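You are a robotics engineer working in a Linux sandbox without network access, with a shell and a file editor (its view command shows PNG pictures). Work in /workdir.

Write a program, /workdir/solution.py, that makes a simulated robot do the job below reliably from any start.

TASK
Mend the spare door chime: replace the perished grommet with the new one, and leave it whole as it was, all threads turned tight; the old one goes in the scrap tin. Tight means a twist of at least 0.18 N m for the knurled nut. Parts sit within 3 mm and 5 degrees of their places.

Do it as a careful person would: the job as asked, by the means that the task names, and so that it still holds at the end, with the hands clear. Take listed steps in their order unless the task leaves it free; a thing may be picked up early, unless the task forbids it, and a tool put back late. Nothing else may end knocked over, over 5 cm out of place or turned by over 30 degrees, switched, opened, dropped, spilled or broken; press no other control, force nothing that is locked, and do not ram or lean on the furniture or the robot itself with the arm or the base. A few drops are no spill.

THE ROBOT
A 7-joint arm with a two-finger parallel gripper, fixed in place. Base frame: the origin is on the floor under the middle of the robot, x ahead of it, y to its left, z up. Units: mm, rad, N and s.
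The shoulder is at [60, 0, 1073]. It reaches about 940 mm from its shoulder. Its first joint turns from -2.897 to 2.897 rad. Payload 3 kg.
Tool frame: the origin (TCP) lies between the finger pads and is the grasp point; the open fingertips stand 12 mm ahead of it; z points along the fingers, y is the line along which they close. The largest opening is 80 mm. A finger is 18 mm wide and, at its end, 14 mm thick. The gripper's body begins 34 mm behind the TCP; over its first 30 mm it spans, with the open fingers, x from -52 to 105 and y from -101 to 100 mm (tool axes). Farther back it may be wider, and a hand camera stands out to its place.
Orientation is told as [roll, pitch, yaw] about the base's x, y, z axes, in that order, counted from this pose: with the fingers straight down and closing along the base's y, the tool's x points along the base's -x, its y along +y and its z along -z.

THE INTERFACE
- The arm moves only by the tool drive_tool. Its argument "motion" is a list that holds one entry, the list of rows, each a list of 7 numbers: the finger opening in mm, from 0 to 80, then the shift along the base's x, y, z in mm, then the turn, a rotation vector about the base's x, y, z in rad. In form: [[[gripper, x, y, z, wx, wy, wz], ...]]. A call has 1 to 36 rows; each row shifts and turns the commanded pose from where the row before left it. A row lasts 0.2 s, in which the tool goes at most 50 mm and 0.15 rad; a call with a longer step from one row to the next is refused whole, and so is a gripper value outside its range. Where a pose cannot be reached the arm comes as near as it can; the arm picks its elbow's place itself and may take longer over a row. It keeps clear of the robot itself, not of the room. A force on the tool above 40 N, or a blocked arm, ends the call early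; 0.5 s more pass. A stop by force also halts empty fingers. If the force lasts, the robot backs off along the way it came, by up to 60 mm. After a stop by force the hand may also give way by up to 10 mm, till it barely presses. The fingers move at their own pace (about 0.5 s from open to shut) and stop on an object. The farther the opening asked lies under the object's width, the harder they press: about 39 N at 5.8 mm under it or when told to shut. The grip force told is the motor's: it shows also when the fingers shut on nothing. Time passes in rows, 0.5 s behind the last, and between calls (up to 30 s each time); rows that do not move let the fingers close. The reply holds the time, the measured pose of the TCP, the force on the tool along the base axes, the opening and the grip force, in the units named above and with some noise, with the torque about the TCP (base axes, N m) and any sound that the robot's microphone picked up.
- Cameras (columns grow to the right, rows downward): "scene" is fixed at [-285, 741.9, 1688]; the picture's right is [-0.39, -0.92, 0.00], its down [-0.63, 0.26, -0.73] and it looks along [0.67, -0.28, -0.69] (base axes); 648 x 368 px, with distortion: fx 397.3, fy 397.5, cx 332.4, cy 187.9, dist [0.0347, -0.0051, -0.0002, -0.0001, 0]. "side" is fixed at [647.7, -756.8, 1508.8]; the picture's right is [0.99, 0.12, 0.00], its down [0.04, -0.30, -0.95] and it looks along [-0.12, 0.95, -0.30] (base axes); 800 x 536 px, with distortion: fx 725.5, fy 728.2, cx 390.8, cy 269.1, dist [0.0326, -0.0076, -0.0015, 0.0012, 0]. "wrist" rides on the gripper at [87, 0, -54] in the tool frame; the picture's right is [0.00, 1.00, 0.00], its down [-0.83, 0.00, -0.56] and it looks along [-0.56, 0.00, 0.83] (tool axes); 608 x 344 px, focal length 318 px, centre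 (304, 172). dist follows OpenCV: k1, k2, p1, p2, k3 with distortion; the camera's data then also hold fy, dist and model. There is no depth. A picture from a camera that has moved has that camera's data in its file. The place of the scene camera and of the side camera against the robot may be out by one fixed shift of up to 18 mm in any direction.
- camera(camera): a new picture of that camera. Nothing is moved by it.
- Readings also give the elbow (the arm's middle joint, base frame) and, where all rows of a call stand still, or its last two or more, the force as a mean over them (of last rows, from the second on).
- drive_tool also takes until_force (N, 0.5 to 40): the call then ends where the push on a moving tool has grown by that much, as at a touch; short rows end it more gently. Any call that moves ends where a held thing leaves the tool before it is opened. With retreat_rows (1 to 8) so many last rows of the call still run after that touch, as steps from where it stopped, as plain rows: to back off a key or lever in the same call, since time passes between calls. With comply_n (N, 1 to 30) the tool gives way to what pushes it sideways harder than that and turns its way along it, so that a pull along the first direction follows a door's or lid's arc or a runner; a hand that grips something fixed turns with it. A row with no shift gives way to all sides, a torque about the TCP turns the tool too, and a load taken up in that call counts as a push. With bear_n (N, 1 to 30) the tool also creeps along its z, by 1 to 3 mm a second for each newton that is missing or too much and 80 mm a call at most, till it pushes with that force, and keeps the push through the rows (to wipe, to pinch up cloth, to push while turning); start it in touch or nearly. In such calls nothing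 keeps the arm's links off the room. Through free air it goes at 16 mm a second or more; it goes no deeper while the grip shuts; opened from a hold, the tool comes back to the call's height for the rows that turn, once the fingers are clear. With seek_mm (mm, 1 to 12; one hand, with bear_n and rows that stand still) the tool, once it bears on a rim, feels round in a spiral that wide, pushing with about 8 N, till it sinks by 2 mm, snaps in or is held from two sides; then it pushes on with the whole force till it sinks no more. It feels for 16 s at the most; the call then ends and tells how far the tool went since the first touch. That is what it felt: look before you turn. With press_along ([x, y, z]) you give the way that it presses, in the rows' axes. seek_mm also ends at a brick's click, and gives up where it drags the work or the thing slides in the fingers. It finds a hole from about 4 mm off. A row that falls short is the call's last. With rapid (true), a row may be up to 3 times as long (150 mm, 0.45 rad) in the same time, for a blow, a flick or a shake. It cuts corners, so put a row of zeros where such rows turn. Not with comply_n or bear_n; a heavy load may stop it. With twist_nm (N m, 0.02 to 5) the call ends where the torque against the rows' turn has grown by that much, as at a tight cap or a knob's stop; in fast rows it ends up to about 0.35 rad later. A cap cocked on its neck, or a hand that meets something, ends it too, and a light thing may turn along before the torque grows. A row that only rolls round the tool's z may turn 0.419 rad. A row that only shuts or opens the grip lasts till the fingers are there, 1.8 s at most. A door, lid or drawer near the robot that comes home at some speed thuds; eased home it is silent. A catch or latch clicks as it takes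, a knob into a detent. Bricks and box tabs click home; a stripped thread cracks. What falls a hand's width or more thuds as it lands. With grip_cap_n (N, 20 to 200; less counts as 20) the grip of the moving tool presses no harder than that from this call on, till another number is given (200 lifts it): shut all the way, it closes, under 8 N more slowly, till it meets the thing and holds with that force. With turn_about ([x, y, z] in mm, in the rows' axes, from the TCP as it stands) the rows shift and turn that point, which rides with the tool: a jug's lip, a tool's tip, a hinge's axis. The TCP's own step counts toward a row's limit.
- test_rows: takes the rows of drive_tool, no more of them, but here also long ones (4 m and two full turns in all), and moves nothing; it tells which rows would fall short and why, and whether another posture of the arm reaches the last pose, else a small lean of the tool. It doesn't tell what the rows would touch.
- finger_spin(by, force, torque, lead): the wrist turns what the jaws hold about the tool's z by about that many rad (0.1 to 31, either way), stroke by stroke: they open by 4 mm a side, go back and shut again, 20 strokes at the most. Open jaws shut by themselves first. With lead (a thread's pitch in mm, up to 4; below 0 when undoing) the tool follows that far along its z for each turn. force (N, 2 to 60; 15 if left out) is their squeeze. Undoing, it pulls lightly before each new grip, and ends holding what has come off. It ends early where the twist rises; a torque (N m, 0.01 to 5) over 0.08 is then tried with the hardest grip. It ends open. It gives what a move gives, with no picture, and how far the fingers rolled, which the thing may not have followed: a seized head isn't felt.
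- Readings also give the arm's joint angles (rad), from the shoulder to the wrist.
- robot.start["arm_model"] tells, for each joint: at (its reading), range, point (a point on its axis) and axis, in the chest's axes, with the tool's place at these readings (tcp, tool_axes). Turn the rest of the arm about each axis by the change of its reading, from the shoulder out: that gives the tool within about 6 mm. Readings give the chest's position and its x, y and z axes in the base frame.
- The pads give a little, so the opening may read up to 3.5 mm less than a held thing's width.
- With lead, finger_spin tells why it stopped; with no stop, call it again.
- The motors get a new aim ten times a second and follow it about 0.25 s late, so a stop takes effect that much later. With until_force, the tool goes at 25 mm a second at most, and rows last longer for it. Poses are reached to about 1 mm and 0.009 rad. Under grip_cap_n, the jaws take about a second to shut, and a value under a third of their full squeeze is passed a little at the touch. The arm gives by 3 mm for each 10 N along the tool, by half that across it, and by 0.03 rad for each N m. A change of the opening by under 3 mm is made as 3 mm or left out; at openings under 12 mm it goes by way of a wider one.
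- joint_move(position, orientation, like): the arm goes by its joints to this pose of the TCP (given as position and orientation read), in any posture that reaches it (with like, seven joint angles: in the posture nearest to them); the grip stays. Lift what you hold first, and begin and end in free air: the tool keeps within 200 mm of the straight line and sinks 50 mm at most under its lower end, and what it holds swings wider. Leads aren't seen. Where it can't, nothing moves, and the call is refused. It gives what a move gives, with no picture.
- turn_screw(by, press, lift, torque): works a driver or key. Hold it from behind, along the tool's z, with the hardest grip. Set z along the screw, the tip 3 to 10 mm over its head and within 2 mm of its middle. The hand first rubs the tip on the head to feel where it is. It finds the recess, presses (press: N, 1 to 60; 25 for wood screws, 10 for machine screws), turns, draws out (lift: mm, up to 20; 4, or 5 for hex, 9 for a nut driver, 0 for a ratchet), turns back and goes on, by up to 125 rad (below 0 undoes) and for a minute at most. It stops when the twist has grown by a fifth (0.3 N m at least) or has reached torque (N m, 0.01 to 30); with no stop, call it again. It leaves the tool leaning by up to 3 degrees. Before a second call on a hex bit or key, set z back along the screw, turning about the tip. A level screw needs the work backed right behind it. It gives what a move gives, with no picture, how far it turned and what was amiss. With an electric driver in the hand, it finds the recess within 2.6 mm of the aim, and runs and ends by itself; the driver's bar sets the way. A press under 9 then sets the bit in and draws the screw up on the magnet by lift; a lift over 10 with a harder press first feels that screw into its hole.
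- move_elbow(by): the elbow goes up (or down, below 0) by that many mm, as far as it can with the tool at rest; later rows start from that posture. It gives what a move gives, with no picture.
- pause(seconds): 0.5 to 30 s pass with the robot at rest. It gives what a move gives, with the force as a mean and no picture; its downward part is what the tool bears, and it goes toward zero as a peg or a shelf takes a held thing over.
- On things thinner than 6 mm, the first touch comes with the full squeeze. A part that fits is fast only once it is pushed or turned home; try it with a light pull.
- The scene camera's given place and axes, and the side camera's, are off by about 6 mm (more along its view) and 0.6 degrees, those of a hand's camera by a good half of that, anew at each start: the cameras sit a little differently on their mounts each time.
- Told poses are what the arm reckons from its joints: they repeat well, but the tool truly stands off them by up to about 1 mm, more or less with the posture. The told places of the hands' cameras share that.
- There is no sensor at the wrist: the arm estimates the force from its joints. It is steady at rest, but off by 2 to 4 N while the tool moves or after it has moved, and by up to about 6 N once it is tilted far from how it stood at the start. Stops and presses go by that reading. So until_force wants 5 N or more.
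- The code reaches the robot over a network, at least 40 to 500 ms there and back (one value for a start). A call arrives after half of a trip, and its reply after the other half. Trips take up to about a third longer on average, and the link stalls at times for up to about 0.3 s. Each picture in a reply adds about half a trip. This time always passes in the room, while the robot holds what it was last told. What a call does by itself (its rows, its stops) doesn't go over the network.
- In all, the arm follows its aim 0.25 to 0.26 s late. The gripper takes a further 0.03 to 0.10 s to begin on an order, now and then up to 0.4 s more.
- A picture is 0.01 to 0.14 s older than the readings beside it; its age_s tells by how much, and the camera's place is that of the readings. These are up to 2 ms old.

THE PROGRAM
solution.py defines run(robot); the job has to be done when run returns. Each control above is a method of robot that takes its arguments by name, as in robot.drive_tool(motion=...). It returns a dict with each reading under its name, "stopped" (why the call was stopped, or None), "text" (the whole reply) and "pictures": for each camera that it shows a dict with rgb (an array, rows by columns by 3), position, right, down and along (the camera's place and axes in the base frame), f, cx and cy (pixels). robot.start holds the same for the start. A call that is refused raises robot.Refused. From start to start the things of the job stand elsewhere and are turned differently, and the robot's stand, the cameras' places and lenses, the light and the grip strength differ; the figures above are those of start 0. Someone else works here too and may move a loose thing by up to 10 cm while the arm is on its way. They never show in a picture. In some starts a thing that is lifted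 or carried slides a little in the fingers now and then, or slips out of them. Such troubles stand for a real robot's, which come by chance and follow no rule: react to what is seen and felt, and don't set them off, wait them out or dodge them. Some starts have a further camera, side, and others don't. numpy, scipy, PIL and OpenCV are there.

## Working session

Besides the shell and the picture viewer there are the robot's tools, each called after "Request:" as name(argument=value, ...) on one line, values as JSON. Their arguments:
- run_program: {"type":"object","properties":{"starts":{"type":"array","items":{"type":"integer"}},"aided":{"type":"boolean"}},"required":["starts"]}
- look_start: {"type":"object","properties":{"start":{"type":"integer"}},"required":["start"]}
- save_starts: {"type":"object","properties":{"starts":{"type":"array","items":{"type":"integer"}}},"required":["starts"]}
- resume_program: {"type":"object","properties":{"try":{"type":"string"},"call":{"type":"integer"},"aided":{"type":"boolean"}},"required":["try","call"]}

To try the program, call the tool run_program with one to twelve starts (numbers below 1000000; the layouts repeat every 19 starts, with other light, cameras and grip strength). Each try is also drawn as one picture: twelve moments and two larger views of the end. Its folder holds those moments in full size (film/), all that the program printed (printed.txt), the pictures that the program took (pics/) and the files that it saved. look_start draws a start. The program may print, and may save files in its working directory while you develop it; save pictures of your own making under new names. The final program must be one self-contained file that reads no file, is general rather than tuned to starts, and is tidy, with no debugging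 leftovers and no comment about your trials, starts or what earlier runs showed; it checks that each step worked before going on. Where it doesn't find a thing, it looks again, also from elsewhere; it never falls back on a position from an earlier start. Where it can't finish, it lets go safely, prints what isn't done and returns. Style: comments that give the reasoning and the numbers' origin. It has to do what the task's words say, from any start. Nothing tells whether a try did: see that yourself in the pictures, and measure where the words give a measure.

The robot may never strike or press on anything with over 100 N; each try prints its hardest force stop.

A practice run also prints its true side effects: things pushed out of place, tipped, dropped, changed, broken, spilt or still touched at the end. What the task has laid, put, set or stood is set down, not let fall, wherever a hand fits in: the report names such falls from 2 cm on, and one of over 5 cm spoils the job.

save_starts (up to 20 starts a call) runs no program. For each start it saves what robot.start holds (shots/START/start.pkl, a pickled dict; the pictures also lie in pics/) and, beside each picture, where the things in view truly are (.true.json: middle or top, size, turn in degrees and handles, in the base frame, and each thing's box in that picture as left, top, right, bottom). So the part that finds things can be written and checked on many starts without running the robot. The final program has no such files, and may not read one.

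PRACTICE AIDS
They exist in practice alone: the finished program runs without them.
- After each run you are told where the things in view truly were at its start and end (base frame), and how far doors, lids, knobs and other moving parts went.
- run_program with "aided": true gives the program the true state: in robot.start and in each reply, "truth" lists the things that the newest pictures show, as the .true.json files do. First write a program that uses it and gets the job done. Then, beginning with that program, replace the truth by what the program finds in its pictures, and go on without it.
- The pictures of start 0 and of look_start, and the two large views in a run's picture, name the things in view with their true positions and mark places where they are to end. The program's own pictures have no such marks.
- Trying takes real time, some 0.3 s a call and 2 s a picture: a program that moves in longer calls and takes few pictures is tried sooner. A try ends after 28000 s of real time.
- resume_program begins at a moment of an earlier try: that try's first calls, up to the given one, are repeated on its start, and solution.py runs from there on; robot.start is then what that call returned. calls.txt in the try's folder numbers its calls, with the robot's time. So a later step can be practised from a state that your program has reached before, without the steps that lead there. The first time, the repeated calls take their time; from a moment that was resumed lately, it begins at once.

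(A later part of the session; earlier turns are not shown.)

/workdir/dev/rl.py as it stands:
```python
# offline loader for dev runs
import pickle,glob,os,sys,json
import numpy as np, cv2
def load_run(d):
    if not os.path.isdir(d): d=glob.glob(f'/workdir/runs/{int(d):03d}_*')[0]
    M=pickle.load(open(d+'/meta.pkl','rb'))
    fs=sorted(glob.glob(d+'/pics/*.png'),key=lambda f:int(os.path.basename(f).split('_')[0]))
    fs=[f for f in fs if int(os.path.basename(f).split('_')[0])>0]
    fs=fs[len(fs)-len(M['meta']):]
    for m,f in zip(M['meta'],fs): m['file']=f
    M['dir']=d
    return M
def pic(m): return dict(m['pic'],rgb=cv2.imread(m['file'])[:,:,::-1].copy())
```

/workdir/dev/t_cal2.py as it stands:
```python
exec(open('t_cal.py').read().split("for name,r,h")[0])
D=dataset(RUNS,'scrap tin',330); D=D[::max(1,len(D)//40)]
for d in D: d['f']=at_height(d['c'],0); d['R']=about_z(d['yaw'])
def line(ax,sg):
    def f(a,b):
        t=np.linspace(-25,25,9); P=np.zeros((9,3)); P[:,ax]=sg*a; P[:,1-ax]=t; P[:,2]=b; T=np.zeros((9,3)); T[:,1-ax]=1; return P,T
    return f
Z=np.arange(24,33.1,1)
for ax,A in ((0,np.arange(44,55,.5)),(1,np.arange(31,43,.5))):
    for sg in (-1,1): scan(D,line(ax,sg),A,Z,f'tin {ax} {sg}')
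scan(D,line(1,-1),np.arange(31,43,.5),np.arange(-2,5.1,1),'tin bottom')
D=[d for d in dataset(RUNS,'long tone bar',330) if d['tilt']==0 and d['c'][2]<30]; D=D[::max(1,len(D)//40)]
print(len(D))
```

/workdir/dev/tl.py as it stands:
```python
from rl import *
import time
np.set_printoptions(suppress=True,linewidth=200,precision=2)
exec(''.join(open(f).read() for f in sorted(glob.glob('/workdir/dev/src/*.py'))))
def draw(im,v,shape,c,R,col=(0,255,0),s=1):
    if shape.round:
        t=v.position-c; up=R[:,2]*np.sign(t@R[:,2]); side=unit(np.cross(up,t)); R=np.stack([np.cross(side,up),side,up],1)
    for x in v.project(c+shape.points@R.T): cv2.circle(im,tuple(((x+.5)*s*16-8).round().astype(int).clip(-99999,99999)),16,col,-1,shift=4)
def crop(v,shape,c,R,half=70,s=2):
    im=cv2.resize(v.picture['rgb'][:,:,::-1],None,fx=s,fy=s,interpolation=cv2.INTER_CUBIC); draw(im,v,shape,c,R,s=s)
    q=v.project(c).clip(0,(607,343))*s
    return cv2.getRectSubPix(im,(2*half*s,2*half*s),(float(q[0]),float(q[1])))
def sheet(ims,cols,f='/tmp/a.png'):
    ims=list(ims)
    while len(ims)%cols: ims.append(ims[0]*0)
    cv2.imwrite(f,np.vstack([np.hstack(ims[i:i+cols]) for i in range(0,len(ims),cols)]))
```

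```bash
cd /workdir/dev && cat src/f_job.py devtail.py build.sh t_ds.py sec.sh
```

```text
# ------------------------------------------------------------------- the job

class Job(Worker):
    """The repair. Each step can be begun again from whatever state it left."""

    BENCH = 900.        # rough height of the bench top; it is measured later
    TIGHT = 0.3         # N m: the 0.18 asked, and the reading's error
    LOOSE = 5.5         # the nut comes off its thread this far above its seat
    ATTEMPTS = 8        # at each step

    def __init__(self, robot):
        super().__init__(robot)
        self.nut = Part('knurled nut', NUT, (0, 0, RIB_TOP + 7.5))
        self.cover = Part('cover', COVER, (0, 0, 45))
        self.new, self.tin = Part('new grommet', NEW), Part('scrap tin', TIN)
        self.old = self.bar = None
        self.caps, self.views, self.rests = [], [], {}
        # For each bar: itself, the grommets under it and the caps over it.
        self.stacks = [
            (Part(name, shape, (0, y, PLATE_TOP + 14)),
             [Part('old grommet', SOUND, (x, y, PLATE_TOP + 5.5)) for x in (-peg, peg)],
             [Part('keeper cap', CAP, (x, y, PLATE_TOP + 24)) for x in (-peg, peg)])
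            for name, shape, y, peg in BARS]

    def steps(self):
        return [
            ('find the chime', self.survey),
            ('find places for the cover and the bar', self.make_room),
            ('undo the nut', self.undo_nut),
            ('lift the cover off', lambda: self.remove(self.cover)),
            ('find the perished grommet', self.find_perished),
            ('pull the first keeper cap off', lambda: self.pull_cap(self.caps[0])),
            ('pull the second keeper cap off', lambda: self.pull_cap(self.caps[1])),
            ('lift the tone bar off', lambda: self.remove(self.bar)),
            ('put the old grommet in the tin', self.scrap_old),
            ('fit the new grommet', self.fit_grommet),
            ('put the tone bar back', self.fit_bar),
            ('press the first keeper cap on', lambda: self.fit_cap(self.caps[0])),
            ('press the second keeper cap on', lambda: self.fit_cap(self.caps[1])),
            ('put the cover back', self.fit_cover),
            ('screw the nut on tight', self.fit_nut)]

    # -- getting to know the place

    def sight_chime(self):
        """Find the chime in a fixed camera and confirm it with the hand's."""
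        arm = self.arm
        for camera in ('scene', 'side', 'scene'):
            if camera not in self.robot.start['pictures']:
                continue
            picture = self.robot.camera(camera=camera)['pictures'][camera]
            _, frame = match_chime(View(picture, BASE), (0, 0), 1000, 5.,
                                   np.radians(np.arange(-180, 180, 7.5)), self.BENCH)
            arm.set_frame(frame)
            for view in self.look_round([((0, -40, 30), 90, 0.15, 340)]):
                headings = frame.heading + np.radians(np.arange(-8, 9, 2))
                _, frame = max((match_chime(
                    view.moved_to(BASE), frame.origin, 280, 2.5, headings,
                    self.BENCH + rise) for rise in range(-30, 31, 15)),
                    key=lambda match: match[0])
                frame, share = fit_frame([view], frame, [0] * 6 + [5, 5, 10, 0.03])
                if share > 0.6:
                    arm.set_frame(frame)
                    return view
        raise Trouble('the chime is nowhere to be seen')

    def survey(self):
        """Measure the chime's place and the hand camera's mount together."""
        # Views with the hand turned and tilted tell the two apart.
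        close = [((0, -25, 55), yaw, tilt, 195) for yaw, tilt in (
            (0, 0.6), (0, 0.), (90, 0.), (180, 0.6), (180, 0.))]
        stations = [*self.ROUND[:2], *close[:3], *self.ROUND[2:], *close[3:]]
        views = [self.sight_chime(), *self.look_round(stations)]
        frame, share = fit_frame(views, self.arm.frame,
                                 [0.008] * 3 + [5] * 6 + [0.02])
        if share < 0.8 or len(views) < 7:
            raise Trouble('the views of the chime do not agree')
        self.arm.set_frame(frame)
        self.views = [view.moved_to(frame) for view in views]
        self.sight = Sight(self.views)
        self.bench = Bench(self.views, self.sight)
        self.bench.parts = [self.tin, self.new, self.nut, self.cover] + [
            part for bar, grommets, caps in self.stacks
            for part in (bar, *grommets, *caps)]

    def cover_place(self):
        """The middle and yaw at which the cover best stands on the bench."""
        bench = self.bench
        heights = bench.heights(self.new)
        room = bench.room(heights) * (heights == 0)
        places = np.dstack([bench.places, heights])[::2][room[::2] > 60]
        shoulder = self.arm.frame.from_base(SHOULDER)
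        options = []
        for yaw in (0., -np.pi / 2):
            foot = grid(np.add(SHELL, (4, -4, 4, -4)), 0, 12.) @ about_z(yaw).T
            gaps = bench.under(room, places[:, None] + foot).min(1) - 4
            for place, gap in zip(places[gaps > -2], gaps[gaps > -2]):
                cost = (apart(place, (0, 0)) + 15 * max(6 - gap, 0)
                        + 3 * max(apart(place, shoulder) - 700, 0))
                options.append((cost, place + UP * 30, yaw))
        if not options:
            raise Trouble('there is no free place for the cover')
        return min(options, key=lambda option: option[0])[1:]

    def make_room(self):
        """Choose where the cover and the bar will rest, and keep that free."""
        centre, yaw = self.cover_place()
        bars = [bar for bar, _, _ in self.stacks]
        self.rests = {bar: [(ON_RESTS + (x, 0, 0), 0.) for x in (0, -12, 12)]
                      for bar in bars}
        self.rests[self.cover] = [(centre, yaw), (centre, yaw + np.pi)]
        self.kept_free = {bar: ON_RESTS + corners((-84, 84, -30, 30)) for bar in bars}
        self.kept_free[self.cover] = centre + corners(SHELL) @ about_z(yaw).T

    def find_perished(self):
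        """The perished grommet is tan; the sound ones are black."""
        grommets = [(grommet, stack) for stack in self.stacks for grommet in stack[1]]
        flank = np.vstack([circle(13, z, np.arange(-115, -64, 10))[0] for z in (-3, -1, 1)])
        tan = np.zeros(len(grommets))
        stations = [((x, 0, 30), 90, tilt, 220) for tilt in (-0.1, 0.1) for x in (-40, 40)]
        for count, view in enumerate(self.look_round(stations), 1):
            for index, (grommet, _) in enumerate(grommets):
                pixels = view.project(grommet.centre + flank)
                tan[index] += (sample(self.sight.like(view, TAN), pixels).mean()
                               - sample(self.sight.like(view, BLACK), pixels).mean())
            second, first = np.sort(tan)[-2:] / count
            if count > 1 and first > 0.2 and second < 0:
                self.old, (self.bar, _, self.caps) = grommets[tan.argmax()]
                self.old.shape, self.new.home = PERISHED, self.old.home
                return
        raise Trouble('no one grommet looks perished')

    # -- keeping order

    def recover(self):
        """Empty the hand, and find whatever is lost."""
        if self.held:
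            self.put_aside()
        for part in self.bench.parts if self.bench else ():
            if part.centre is None:
                self.search(part, self.views)
        self.views = []     # things may be moved: old pictures are no use later

    def put_aside(self, goal=None):
        part = self.held
        if part.shape.round:
            return self.park()
        goal = goal or next((goal for goal in self.rests[part] if self.can_visit(
            self.hold.level_pose(*goal))), None)
        if not (goal and self.lay(goal[0], self.hold.level_pose(*goal))):
            raise Trouble(f'the {part.name} cannot be laid down')

    def clear(self, *areas, but=None):
        """Move the small parts away that lie in or beside the given areas."""
        bench = self.bench
        taken = cv2.dilate(np.any([bench.footprint(area) for area in areas],
                                  axis=0).astype('f4'), disc(10))
        for part in bench.parts:
            if (part.shape.round and part is not but and not part.is_home(7)
                    and bench.under(taken, part.centre)):
                self.take(part)
                self.park()
                self.recover()

    def stand_up(self, part):
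        """Turn a round part, by as many grips as it takes, onto its end."""
        for _ in range(6):
            if part.lean < 0.05:
                return
            self.take(part)
            self.park()
            self.recover()
        raise Trouble(f'the {part.name} does not stay upright')

    # -- taking apart

    def go_straight(self, position, yaw):
        arm = self.arm
        arm.follow([(position, arm.unwind(position, yaw), 0.)], step=10.)

    def spin_nut(self, angle, force, rise):
        """Turn the nut, gripping it where it stands `rise` mm over its seat."""
        arm = self.arm
        self.go_straight(self.nut.home + UP * (6.5 + rise), FACING)
        arm.read(self.robot.finger_spin(by=angle, lead=np.sign(angle), force=force))
        arm.resync()
        arm.set_fingers(NUT.opening)

    def undo_nut(self):
        arm, nut = self.arm, self.nut
        if not nut.is_home(self.LOOSE + 3):
            return
        self.reach_for(nut)
        rise = nut.centre[2] - nut.home[2]
        for _ in range(8):
            if rise >= self.LOOSE - 1:
                self.go_straight(nut.home + UP * (6.5 + self.LOOSE), FACING)
                nut.centre = at_height(nut.centre, nut.home[2] + self.LOOSE)
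                self.close_on(nut)
                if not arm.feel_to(arm.aim[2] + 12, force=10.):
                    self.park()
                    return
                self.held = None
                arm.set_fingers(NUT.opening)
            # Two turns at a time, as the hand creeps upwards while it spins.
            # The thread's pitch is 1 mm.
            self.spin_nut(-12.6, 25 if rise else 45, rise)
            rise = min(rise + 2, self.LOOSE)
        raise Trouble('the nut does not come off its stud')

    def remove(self, part):
        """Lift the cover or the bar off and lay it on its resting place."""
        self.clear(corners(FLANGE), self.kept_free[part])
        self.put_aside(self.take(part, self.rests[part]))

    def pull_cap(self, cap):
        if cap.is_home(5):
            self.clear(corners(FLANGE))
            self.take(cap)
            self.park()

    def in_tin(self, part):
        place = (part.centre - self.tin.centre) @ self.tin.axes
        return (abs(place) < (44, 32, 12)).all()

    def scrap_old(self):
        old, tin = self.old, self.tin
        if not self.in_tin(old):
            self.clear(corners(FLANGE), but=old)
            self.take(old)
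            self.new.home_seen = old.home_seen
            for view in self.look_at(tin.centre, FACING, 0., 160):
                self.expect(tin, view)
            # The tin's floor lies 4 mm above the bench.
            centre = at_height(tin.centre, 4 + 5.5)
            pose = self.round_pose(centre)
            if not (pose and self.lay(centre, pose)):
                tin.lose()
                raise Trouble('the hand does not get into the tin')
            self.recover()
        for view in self.look_at(tin.centre, FACING, 0.3, 200):
            self.expect(tin, view)
            self.expect(old, view)
        if not self.in_tin(old):
            raise Trouble('the old grommet lies beside the tin')

    # -- putting together

    def lower_home(self, meets, proud=0.):
        """Lower the held part over its peg or stud, and let go of it.

        It meets that `meets` mm above its seat, and is to stay `proud` mm up.
        """
        arm, part = self.arm, self.held
        _, seat, (_, yaw, _) = part.home_seen
        seat = at_height(seat, part.home[2])

        def pose(rise):
            if part.shape.round:
                return self.hold.pose(seat + UP * rise, yaw, self.hold.tilt)
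            return self.hold.level_pose(seat + UP * rise, 0.)

        def too_high():
            return arm.position[2] - pose(proud)[0][2] > 2.5

        self.go(*pose(meets + 14))
        if self.see_hold()[0]:
            if abs(self.hold.tilt - arm.tilt) > 0.1:
                raise Trouble(f'the {part.name} has turned in the fingers')
            arm.follow([(pose(meets + 14)[0], arm.yaw, self.hold.tilt)], step=5.)
        # Short moves on the way down steer out the joints' friction.
        for rise in (10, 7.5, 5, 3):
            position = pose(meets + rise)[0]
            if arm.feel_to(position[2], aside=0.6 * (position - arm.position)[:2]):
                break
        else:
            arm.feel_to(pose(proud - 7)[0][2])
        if too_high():
            self.see_hold()
        if too_high():
            arm.drive([[0.] * 7] * 2, bear_n=8, seek_mm=4)
            arm.resync()
            arm.feel_to(pose(proud - 7)[0][2], force=8.)
        if too_high():
            raise Trouble(f'the {part.name} does not go down to its place')
        self.let_go(part.home + UP * proud)

    def check_home(self, part):
        """It has to look just as it did before it was taken off."""
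        seen, _, (position, yaw, tilt) = part.home_seen
        self.go(position + UP * self.HOVER, yaw, tilt)
        self.arm.set_fingers(part.shape.opening)
        part.centre, part.axes = at_height(seen, part.home[2]), np.eye(3)
        self.expect(part, self.arm.look())
        # From there, each mm too high looks like 0.9 mm too far away.
        if apart(part.centre, seen) > 1.5 or not part.is_home():
            part.lose()
            raise Trouble(f'the {part.name} does not sit as it did')

    def bring_home(self, part, meets, proud=0.):
        if part.is_home(proud + 2.5):
            return
        self.clear(corners(FLANGE), but=part)
        if part.shape.round:
            self.stand_up(part)
        self.take(part, () if part.shape.round else [(part.home, 0.)])
        self.lower_home(meets, proud)

    def fit_grommet(self):
        self.bring_home(self.new, PEG_TOP - PLATE_TOP)
        self.check_home(self.new)

    def fit_bar(self):
        self.bring_home(self.bar, PEG_TOP - PLATE_TOP - 11)
        self.check_home(self.bar)

    def fit_cap(self, cap):
        arm = self.arm
        self.bring_home(cap, PEG_TOP - PLATE_TOP - 17, 2.)
        # Pressed with the shut fingertips, it cannot slide in the grip.
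        top = cap.home + UP * (7 + TIPS)
        self.go(top + UP * 12, FACING, 0.)
        arm.set_fingers(0.)
        arm.feel_to(top[2] - 4)
        idle = arm.force[2]
        for _ in range(14):
            arm.shift(-UP * 1.5, give=25.)
            if 'snap' in arm.heard or arm.force[2] - idle > 28:
                break
        self.check_home(cap)

    def fit_cover(self):
        # The stud first meets the underside of its top, 58 mm up.
        self.bring_home(self.cover, STUD_TOP - 58 + 3)
        self.check_home(self.cover)

    def wring_nut(self, yaw):
        """One stroke with the hardest grip; True if the nut was tight."""
        arm = self.arm
        # The joints' friction is part of the torque reading. After a first
        # small turn the same way, it no longer adds to the reading's rise.
        for swing in (0.06, 0.):
            self.go_straight(self.nut.home + UP * 6.5, yaw + swing)
        arm.set_fingers(0.)
        tight = not arm.drive([[0.] * 6 + [-0.03]] * 12, twist_nm=self.TIGHT)
        arm.resync()
        # Going on till the pads slide over the knurls gives all the hand has.
        arm.follow([(arm.aim, arm.yaw - 0.8, 0.)])
        arm.set_fingers(NUT.opening)
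        return tight

    def fit_nut(self):
        arm, nut = self.arm, self.nut
        self.bring_home(nut, STUD_TOP - RIB_TOP, self.LOOSE)
        arm.set_fingers(NUT.opening)
        if apart(arm.aim, nut.home) > 5:
            self.go(nut.home + UP * 30, FACING, 0.)
        for rise in np.arange(nut.centre[2] - nut.home[2], 0.8, -2):
            self.spin_nut(12.6, 15, rise)
        nut.centre = nut.home
        strokes = []
        for count in range(12):
            strokes.append(self.wring_nut(FACING + 0.8 - 0.07 * (count % 4)))
            if sum(strokes[-3:]) >= 2:
                self.check_home(nut)
                return
        nut.lose()
        raise Trouble('the nut does not get tight')

    # -- the whole

    def attempt(self, task, step):
        for _ in range(self.ATTEMPTS):
            try:
                self.recover()
                step()
                return True
            except Slipped:
                print(f'{task}: the {self.held.name} slipped out of the fingers')
                self.held.lose(self.arm.position)
                self.held = None
            except Trouble as trouble:
                print(f'{task}: {trouble}')
        return False

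    def withdraw(self):
        """Set down what may still be held, and take the hand clear."""
        arm = self.arm
        if self.held:
            arm.held_width = None
            arm.feel_to(5.)
            arm.set_fingers(self.held.shape.opening)
        arm.feel_to(max(arm.aim[2], 200), force=15., step=5.)

    def work(self):
        steps = self.steps()
        while steps and self.attempt(*steps[0]):
            del steps[0]
        self.withdraw()
        print('Not done: ' + '; '.join(task for task, _ in steps) if steps
              else 'The chime is mended.')


def run(robot):
    Job(robot).work()


# ======================= DEV ONLY =======================
import pickle as _pk, time as _time, traceback as _tb
_LOG = open('log.txt', 'w')
_META = []
_DEV = dict(truth=None, n=0, job=None)
def log(*a):
    print(*[np.round(x, 2) if isinstance(x, (np.ndarray, float)) else x for x in a], file=_LOG, flush=True)
class _Proxy:
    def __init__(s, r):
        s._r = r; s.start = r.start; s.Refused = r.Refused
    def __getattr__(s, name):
        f = getattr(s._r, name)
        def call(**k):
            rep = f(**k); _DEV['n'] += 1
            job = _DEV['job']
            if name == 'camera':
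                _DEV['truth'] = rep.get('truth')
                if job is not None:
                    pic = {a: b for a, b in rep['pictures'][k['camera']].items() if a != 'rgb'}
                    _META.append(dict(n=_DEV['n'], cam=k['camera'], pic=pic, truth=rep.get('truth'), width=job.arm.width, frame=job.arm.frame.values.copy(), tcp=job.arm.position, axes=job.arm.axes))
                log('#', _DEV['n'], 'camera', k['camera'])
            elif name == 'test_rows':
                if 'would fall short' in rep: log('#', _DEV['n'], 'test', rep['text'][:150].replace('\n', ' '))
            else:
                p = np.array(rep['position'])
                if job is not None: p = job.arm.frame.from_base(p)
                extra = {a: b for a, b in k.items() if a != 'motion'}
                odd = [l for l in rep['text'].splitlines() if l.split(':')[0] not in ('clock','position','orientation','ft_force','mean force','wrist_torque','width','finger_force','joint angles','elbow','chest position','chest axes') and not l.startswith('joints allow')]
                log('#', _DEV['n'], name[:6], len(k['motion'][0]) if 'motion' in k else '', 't', rep['clock'], np.round(p, 1), 'F', rep['ft_force'], 'Tz', rep['wrist_torque'][2], 'w', rep['width'], extra or '', ' | '.join(odd)[:260])
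            return rep
        return call
_init = Job.__init__
def _init2(s, robot):
    _init(s, robot); _DEV['job'] = s
Job.__init__ = _init2
def _truths(job, kinds=None):
    out = []
    for t in _DEV['truth'] or []:
        if 'centre' in t: out.append((t['name'], job.arm.frame.from_base(np.array(t['centre'])), t.get('tilt'), round(float(np.degrees(wrap(np.radians(t.get('yaw', 0)) - job.arm.frame.heading))))))
    return out
_NAMES = {'knurled nut': 'knurled nut', 'cover': 'chime cover', 'new grommet': 'new grommet', 'scrap tin': 'scrap tin', 'old grommet': 'perished grommet', 'keeper cap': 'keeper cap', 'long bar': 'long tone bar', 'short bar': 'short tone bar'}
def _true(job, part, near):
    c = [t for t in _truths(job) if t[0] == _NAMES[part.name]]
    if not c or near is None: return 'true ' + str([(np.round(t[1]).tolist(), t[2]) for t in c])
    t = min(c, key=lambda t: np.linalg.norm(t[1] - near))
    return f'true-est {np.round(t[1] - near, 1)} tilt {t[2]} yaw {t[3]}'
def _wrapm(cls, name, after=None, before=None):
    f = getattr(cls, name)
    def g(s, *a, **k):
        if before: before(s, *a, **k)
        r = f(s, *a, **k)
        if after: after(s, r, *a, **k)
        return r
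    setattr(cls, name, g)
_wrapm(Sight, 'fit', lambda s, r, *a, **k: _DEV.__setitem__('fit', r))
_wrapm(Worker, 'still_there', lambda s, r, part, view, *a: log('  still', part.name, r, 'rating', float(_DEV['fit'][0]), _DEV['fit'][1], _true(s, part, _DEV['fit'][1])))
_wrapm(Worker, 'examine', lambda s, r, part, c, a: log('  examine', part.name, r, 'rating', float(_DEV['fit'][0]), _DEV['fit'][1], 'lean', round(float(np.degrees(np.arccos(abs(_DEV['fit'][2][2, 2]))))), round(float(np.degrees(part.lean))), _true(s, part, _DEV['fit'][1])))
_wrapm(Worker, 'spot_in', lambda s, r, view, part: log('  spot', part.name, [(round(float(x[0]), 2), np.round(x[1]).tolist()) for x in r[:3]]))
def _tool_true(s):
    near = s.arm.position
    c = [t for t in _truths(s) if t[0] == _NAMES[s.held.name]]
    if not c: return 'no truth'
    t = min(c, key=lambda t: np.linalg.norm(t[1] - near))
    return f'TRUE {np.round((t[1] - near) @ s.arm.axes, 1)} tilt {t[2]} yaw {t[3]} (hand yaw {np.degrees(s.arm.yaw):.0f} tilt {np.degrees(s.arm.tilt):.0f} w {s.arm.width})'
def _hf(s, f):
    h = Hold(f[1], f[2], s.arm.position, s.arm.axes); return f'{f[0]:.2f} {np.round(h.offset, 1)} {np.degrees(h.tilt):.1f}'
_wrapm(Worker, 'see_hold', lambda s, r, *a, **k: (log('  hold', s.held.name, 'SLID' if r[0] else '', 'still', _hf(s, r[1]), 'moved', _hf(s, r[2]), _tool_true(s)), _META[-1].update(held=s.held.name, offset=s.hold.offset.copy(), hold_axes=s.hold.axes.copy())))
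np.set_printoptions(suppress=True)
_wrapm(Job, 'wring_nut', lambda s, r, y: log('  twist', r, s.arm.reply['finger_force']))
_wrapm(Worker, 'go', None, lambda s, p, y, t: log('  go', p, round(float(np.degrees(y))), round(float(np.degrees(t)))))
_wrapm(Arm, 'follow', lambda s, r, *a, **k: log('#     miss', s.position - s.aim, Rotation.from_matrix(s.axes @ s.aim_axes.T).as_rotvec() * 100))
def _att(s, task, step):
    log('==', task, 'call', _DEV['n']); _DEV['task'] = task
_wrapm(Job, 'attempt', None, _att)
_wrapm(Job, 'check_home', None, lambda s, part: log('  check_home', part.name, 'seen', part.home_seen[0], part.home_seen[1]))
_print = print
def print(*a, **k):
    if 'file' not in k: _print('!!', *a, file=_LOG, flush=True)
    _print(*a, **k)
_run = run
def run(robot):
    try:
        _run(_Proxy(robot))
    except Exception:
        print(_tb.format_exc()[-1200:])
    finally:
        j = _DEV['job']
        _pk.dump(dict(meta=_META, frame=j.arm.frame.values if j else None), open('meta.pkl', 'wb'))
#!/bin/sh
cd /workdir/dev
if [ "$1" = final ]; then cat src/*.py > ../solution.py; else cat src/*.py devtail.py $1 > ../solution.py; fi
python3 -m py_compile ../solution.py && wc -l ../solution.py
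# dataset of (view, true centre, true axes) per kind from aided runs
from tl import *
from t_map import offline
def true_pose(fr,t):
    return fr.from_base(np.array(t['centre'])), wrap(np.radians(t.get('yaw',0))-fr.heading), t.get('tilt',0)
def dataset(runs,name,maxd=260,every=1):
    out=[]
    for run in runs:
        M,fr,views=offline('/workdir/runs/'+run); sight=Sight(views)
        # the frame's offset against the truth, from things fixed in the chime
        offs=[]
        for m in M['meta']:
            for t in m['truth'] or []:
                if t['name'] in('grommet','short tone bar'):
                    c=fr.from_base(np.array(t['centre'])); 
                    nom=np.array([0,42,36.]) if t['name']!='grommet' else np.array([np.sign(c[0])*(46 if c[1]<0 else 38),42*np.sign(c[1]),27.5])
                    offs.append(tuple((c-nom).round(2)))
        off=np.mean(list(set(offs)),0) if offs else np.zeros(3)
        k=0
        for m in M['meta'][1:]:
            if m['cam']!='wrist' or 'held' in m: continue
            v=None
            for t in m['truth'] or []:
                if t['name']!=name: continue
                c,yaw,tilt=true_pose(fr,t); c=c-off*(1,1,0)
                v=v or View(pic(m),fr,m['width'])
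                d=np.linalg.norm(c-v.position); q=v.project(c)
                if d<maxd and 150<q[0]<458 and 40<q[1]<330 and sample(v.clear,q[None])[0]>.9:
                    k+=1
                    if k%every==0: out.append(dict(view=v,sight=sight,c=c,yaw=yaw,tilt=tilt,d=d,run=run,n=m['n']))
    return out
RUNS=[os.path.basename(d) for d in sorted(glob.glob('/workdir/runs/023_*'))]
if __name__=='__main__':
    ims=[]
    for name,shape,maxd,half,s in (('keeper cap',CAP,125,40,4),('new grommet',NEW,125,53,3),('scrap tin',TIN,260,160,1)):
        D=[d for d in dataset(RUNS[:3],name,maxd) if d['tilt'] in(0,180)]
        for d in D[::max(1,len(D)//4)][:4]:
            ims.append(cv2.resize(crop(d['view'],shape,d['c'],about_z(d['yaw']),half,s),(320,320)))
    sheet(ims,4)
#!/bin/sh
# sec.sh run from to [all]
sed -n "/$2/,/$3/p" /workdir/runs/$1/log.txt | grep -v -E 'miss|camera wrist' | ( [ -n "$4" ] && cat || grep -v '^#' ) | sed -e "s/{'until_force': /uf/; s/{'grip_cap_n': /cap/; s/stopped in row \([0-9]*\): the force on the tool changed.*/STOP\1/; s/drive_ //" | cut -c1-${W:-170}
```

```bash
cd /workdir/dev && cat tl.py t_map.py t_cal3.py t_st.py; ls /workdir/runs | tr '\n' ' '; du -sh /workdir/runs; df -h /workdir | tail -1
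```

```text
from rl import *
import time
np.set_printoptions(suppress=True,linewidth=200,precision=2)
exec(''.join(open(f).read() for f in sorted(glob.glob('/workdir/dev/src/*.py'))))
def draw(im,v,shape,c,R,col=(0,255,0),s=1):
    if shape.round:
        t=v.position-c; up=R[:,2]*np.sign(t@R[:,2]); side=unit(np.cross(up,t)); R=np.stack([np.cross(side,up),side,up],1)
    for x in v.project(c+shape.points@R.T): cv2.circle(im,tuple(((x+.5)*s*16-8).round().astype(int).clip(-99999,99999)),16,col,-1,shift=4)
def crop(v,shape,c,R,half=70,s=2):
    im=cv2.resize(v.picture['rgb'][:,:,::-1],None,fx=s,fy=s,interpolation=cv2.INTER_CUBIC); draw(im,v,shape,c,R,s=s)
    q=v.project(c).clip(0,(607,343))*s
    return cv2.getRectSubPix(im,(2*half*s,2*half*s),(float(q[0]),float(q[1])))
def sheet(ims,cols,f='/tmp/a.png'):
    ims=list(ims)
    while len(ims)%cols: ims.append(ims[0]*0)
    cv2.imwrite(f,np.vstack([np.hstack(ims[i:i+cols]) for i in range(0,len(ims),cols)]))
from tl import *
class FakeRobot:
    def __init__(s): pass
def offline(run, n=None):
    M=load_run(run)
    fr=Frame(M['frame'])
    ms=[m for m in M['meta'] if m['cam']=='wrist'][:n or 12]
    views=[View(pic(m),fr,m['width']) for m in ms]
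    return M,fr,views
if __name__=='__main__':
    ims=[]
    for run in sys.argv[1:]:
        M,fr,views=offline('/workdir/runs/'+run)
        sight=Sight(views); b=Bench(views,sight)
        im=cv2.applyColorMap((b.ground*3).clip(0,255).astype('u1'),cv2.COLORMAP_JET)
        im[b.known]=(255,255,255)
        sh=fr.from_base(SHOULDER)
        cv2.circle(im,tuple(b.cells(sh).astype(int)),int(790/2),(0,0,0),1)
        for x in range(-400,401,100):
            for y in range(-300,301,100): cv2.drawMarker(im,tuple(b.cells(np.array([x,y])).astype(int)),(0,0,0),0,5)
        ims.append(im[::-1].copy()); print(run,sh)
    sheet(ims,2)
exec(open('t_cal2.py').read().split("D=dataset")[0]); exec('def line'+open('t_cal2.py').read().split("def line")[1].split('Z=np')[0])
D0=dataset(RUNS[:6],'chime cover',420); 
for lab,D in (('parked',[d for d in D0 if d['c'][2]<35]),('home',[d for d in D0 if d['c'][2]>35][::3])):
  for d in D: d['f']=d['c']-UP*30; d['R']=about_z(d['yaw'])
  for ax,A in ((0,np.arange(86,96,.5)),(1,np.arange(61,71,.5))):
    for sg in (-1,1):
        near=[d for d in D if ((d['view'].position-d['c'])@d['R'])[ax]*sg>A.mean()+20]; far=[d for d in D if ((d['view'].position-d['c'])@d['R'])[ax]*sg<A.mean()-20]
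        if len(far)>3: scan(far,line(ax,sg),A,np.arange(42,49,1.),f'{lab} far {ax} {sg}')
        if len(near)>3: scan(near,line(ax,sg),A,np.arange(-2,5,1.),f'{lab} near {ax} {sg}')
ims=[cv2.resize(crop(d['view'],COVER,d['c'],about_z(d['yaw']),200,1),(400,400)) for d in D0[5:8]+[d for d in D0 if d['c'][2]<35][:3]]
sheet(ims,3)
import re,glob,sys,numpy as np,collections
D=collections.defaultdict(list)
for f in sorted(sum([glob.glob(f'/workdir/runs/{a}_*/log.txt') for a in sys.argv[1:]],[])):
    yaw=None;k=0;z=None; off=None
    for l in open(f):
        m=re.match(r'# \d+ drive_ \d+ t \S+ \[([^]]*)\]',l)
        if m: tcp=np.array(m[1].split(),float)
        m=re.match(r'  go \[.*\] (-?\d+) (-?\d+)',l)
        if m: yaw=int(m[1]); tilt=int(m[2])
        m=re.match(r'  still (.*) True rating (\S+) \[([^]]*)\] true-est \[([^]]*)\] tilt (\d+)',l)
        if m:
            c=np.array(m[3].split(),float); e=np.array(m[4].split(),float)
            if m[1]=='cover' and off is None: off=e
            if m[1]=='knurled nut' and c[2]>80 and off is None: pass
            if int(m[5]) not in (0,180) or (yaw!=90 and m[1] not in('cover','long bar')): continue
            kind='between' if tcp[2]-c[2]<(32 if m[1]=='cover' else 15) else 'above'
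            home=abs(c[0])<60 and abs(c[1])<60
            D[m[1],home,kind].append(np.r_[e,float(m[2]), (c[:2]-[np.sign(c[0])*46*(abs(c[0])>20),-42*(c[1]<-20)]) if home else (0,0)])
for k in sorted(D):
    a=np.array(D[k]); print(k,len(a),'true-est',a[:,:3].mean(0).round(1),'sd',a[:,:3].std(0).round(1),'rating',a[:,3].mean().round(2),a[:,3].min(),'est-home',a[:,4:].mean(0).round(1),a[:,4:].std(0).round(1))
002_start0 003_start0 004_start0 005_start0 006_start0 007_start0 008_start0 009_start0 010_start11 010_start2 010_start7 011_start0 011_start11 011_start12 011_start2 011_start3 011_start7 012_start0 013_start0 014_start0 015_start0 016_start0 017_start0 017_start1 018_start1 019_start1 020_start1 021_start0 021_start11 021_start12 021_start16 021_start2 021_start7 022_start12 023_start10 023_start13 023_start14 023_start15 023_start16 023_start17 023_start3 023_start4 023_start5 023_start6 023_start8 023_start9 949M	/workdir/runs
/dev/vda        252G  2.4G   79G   3% /
```

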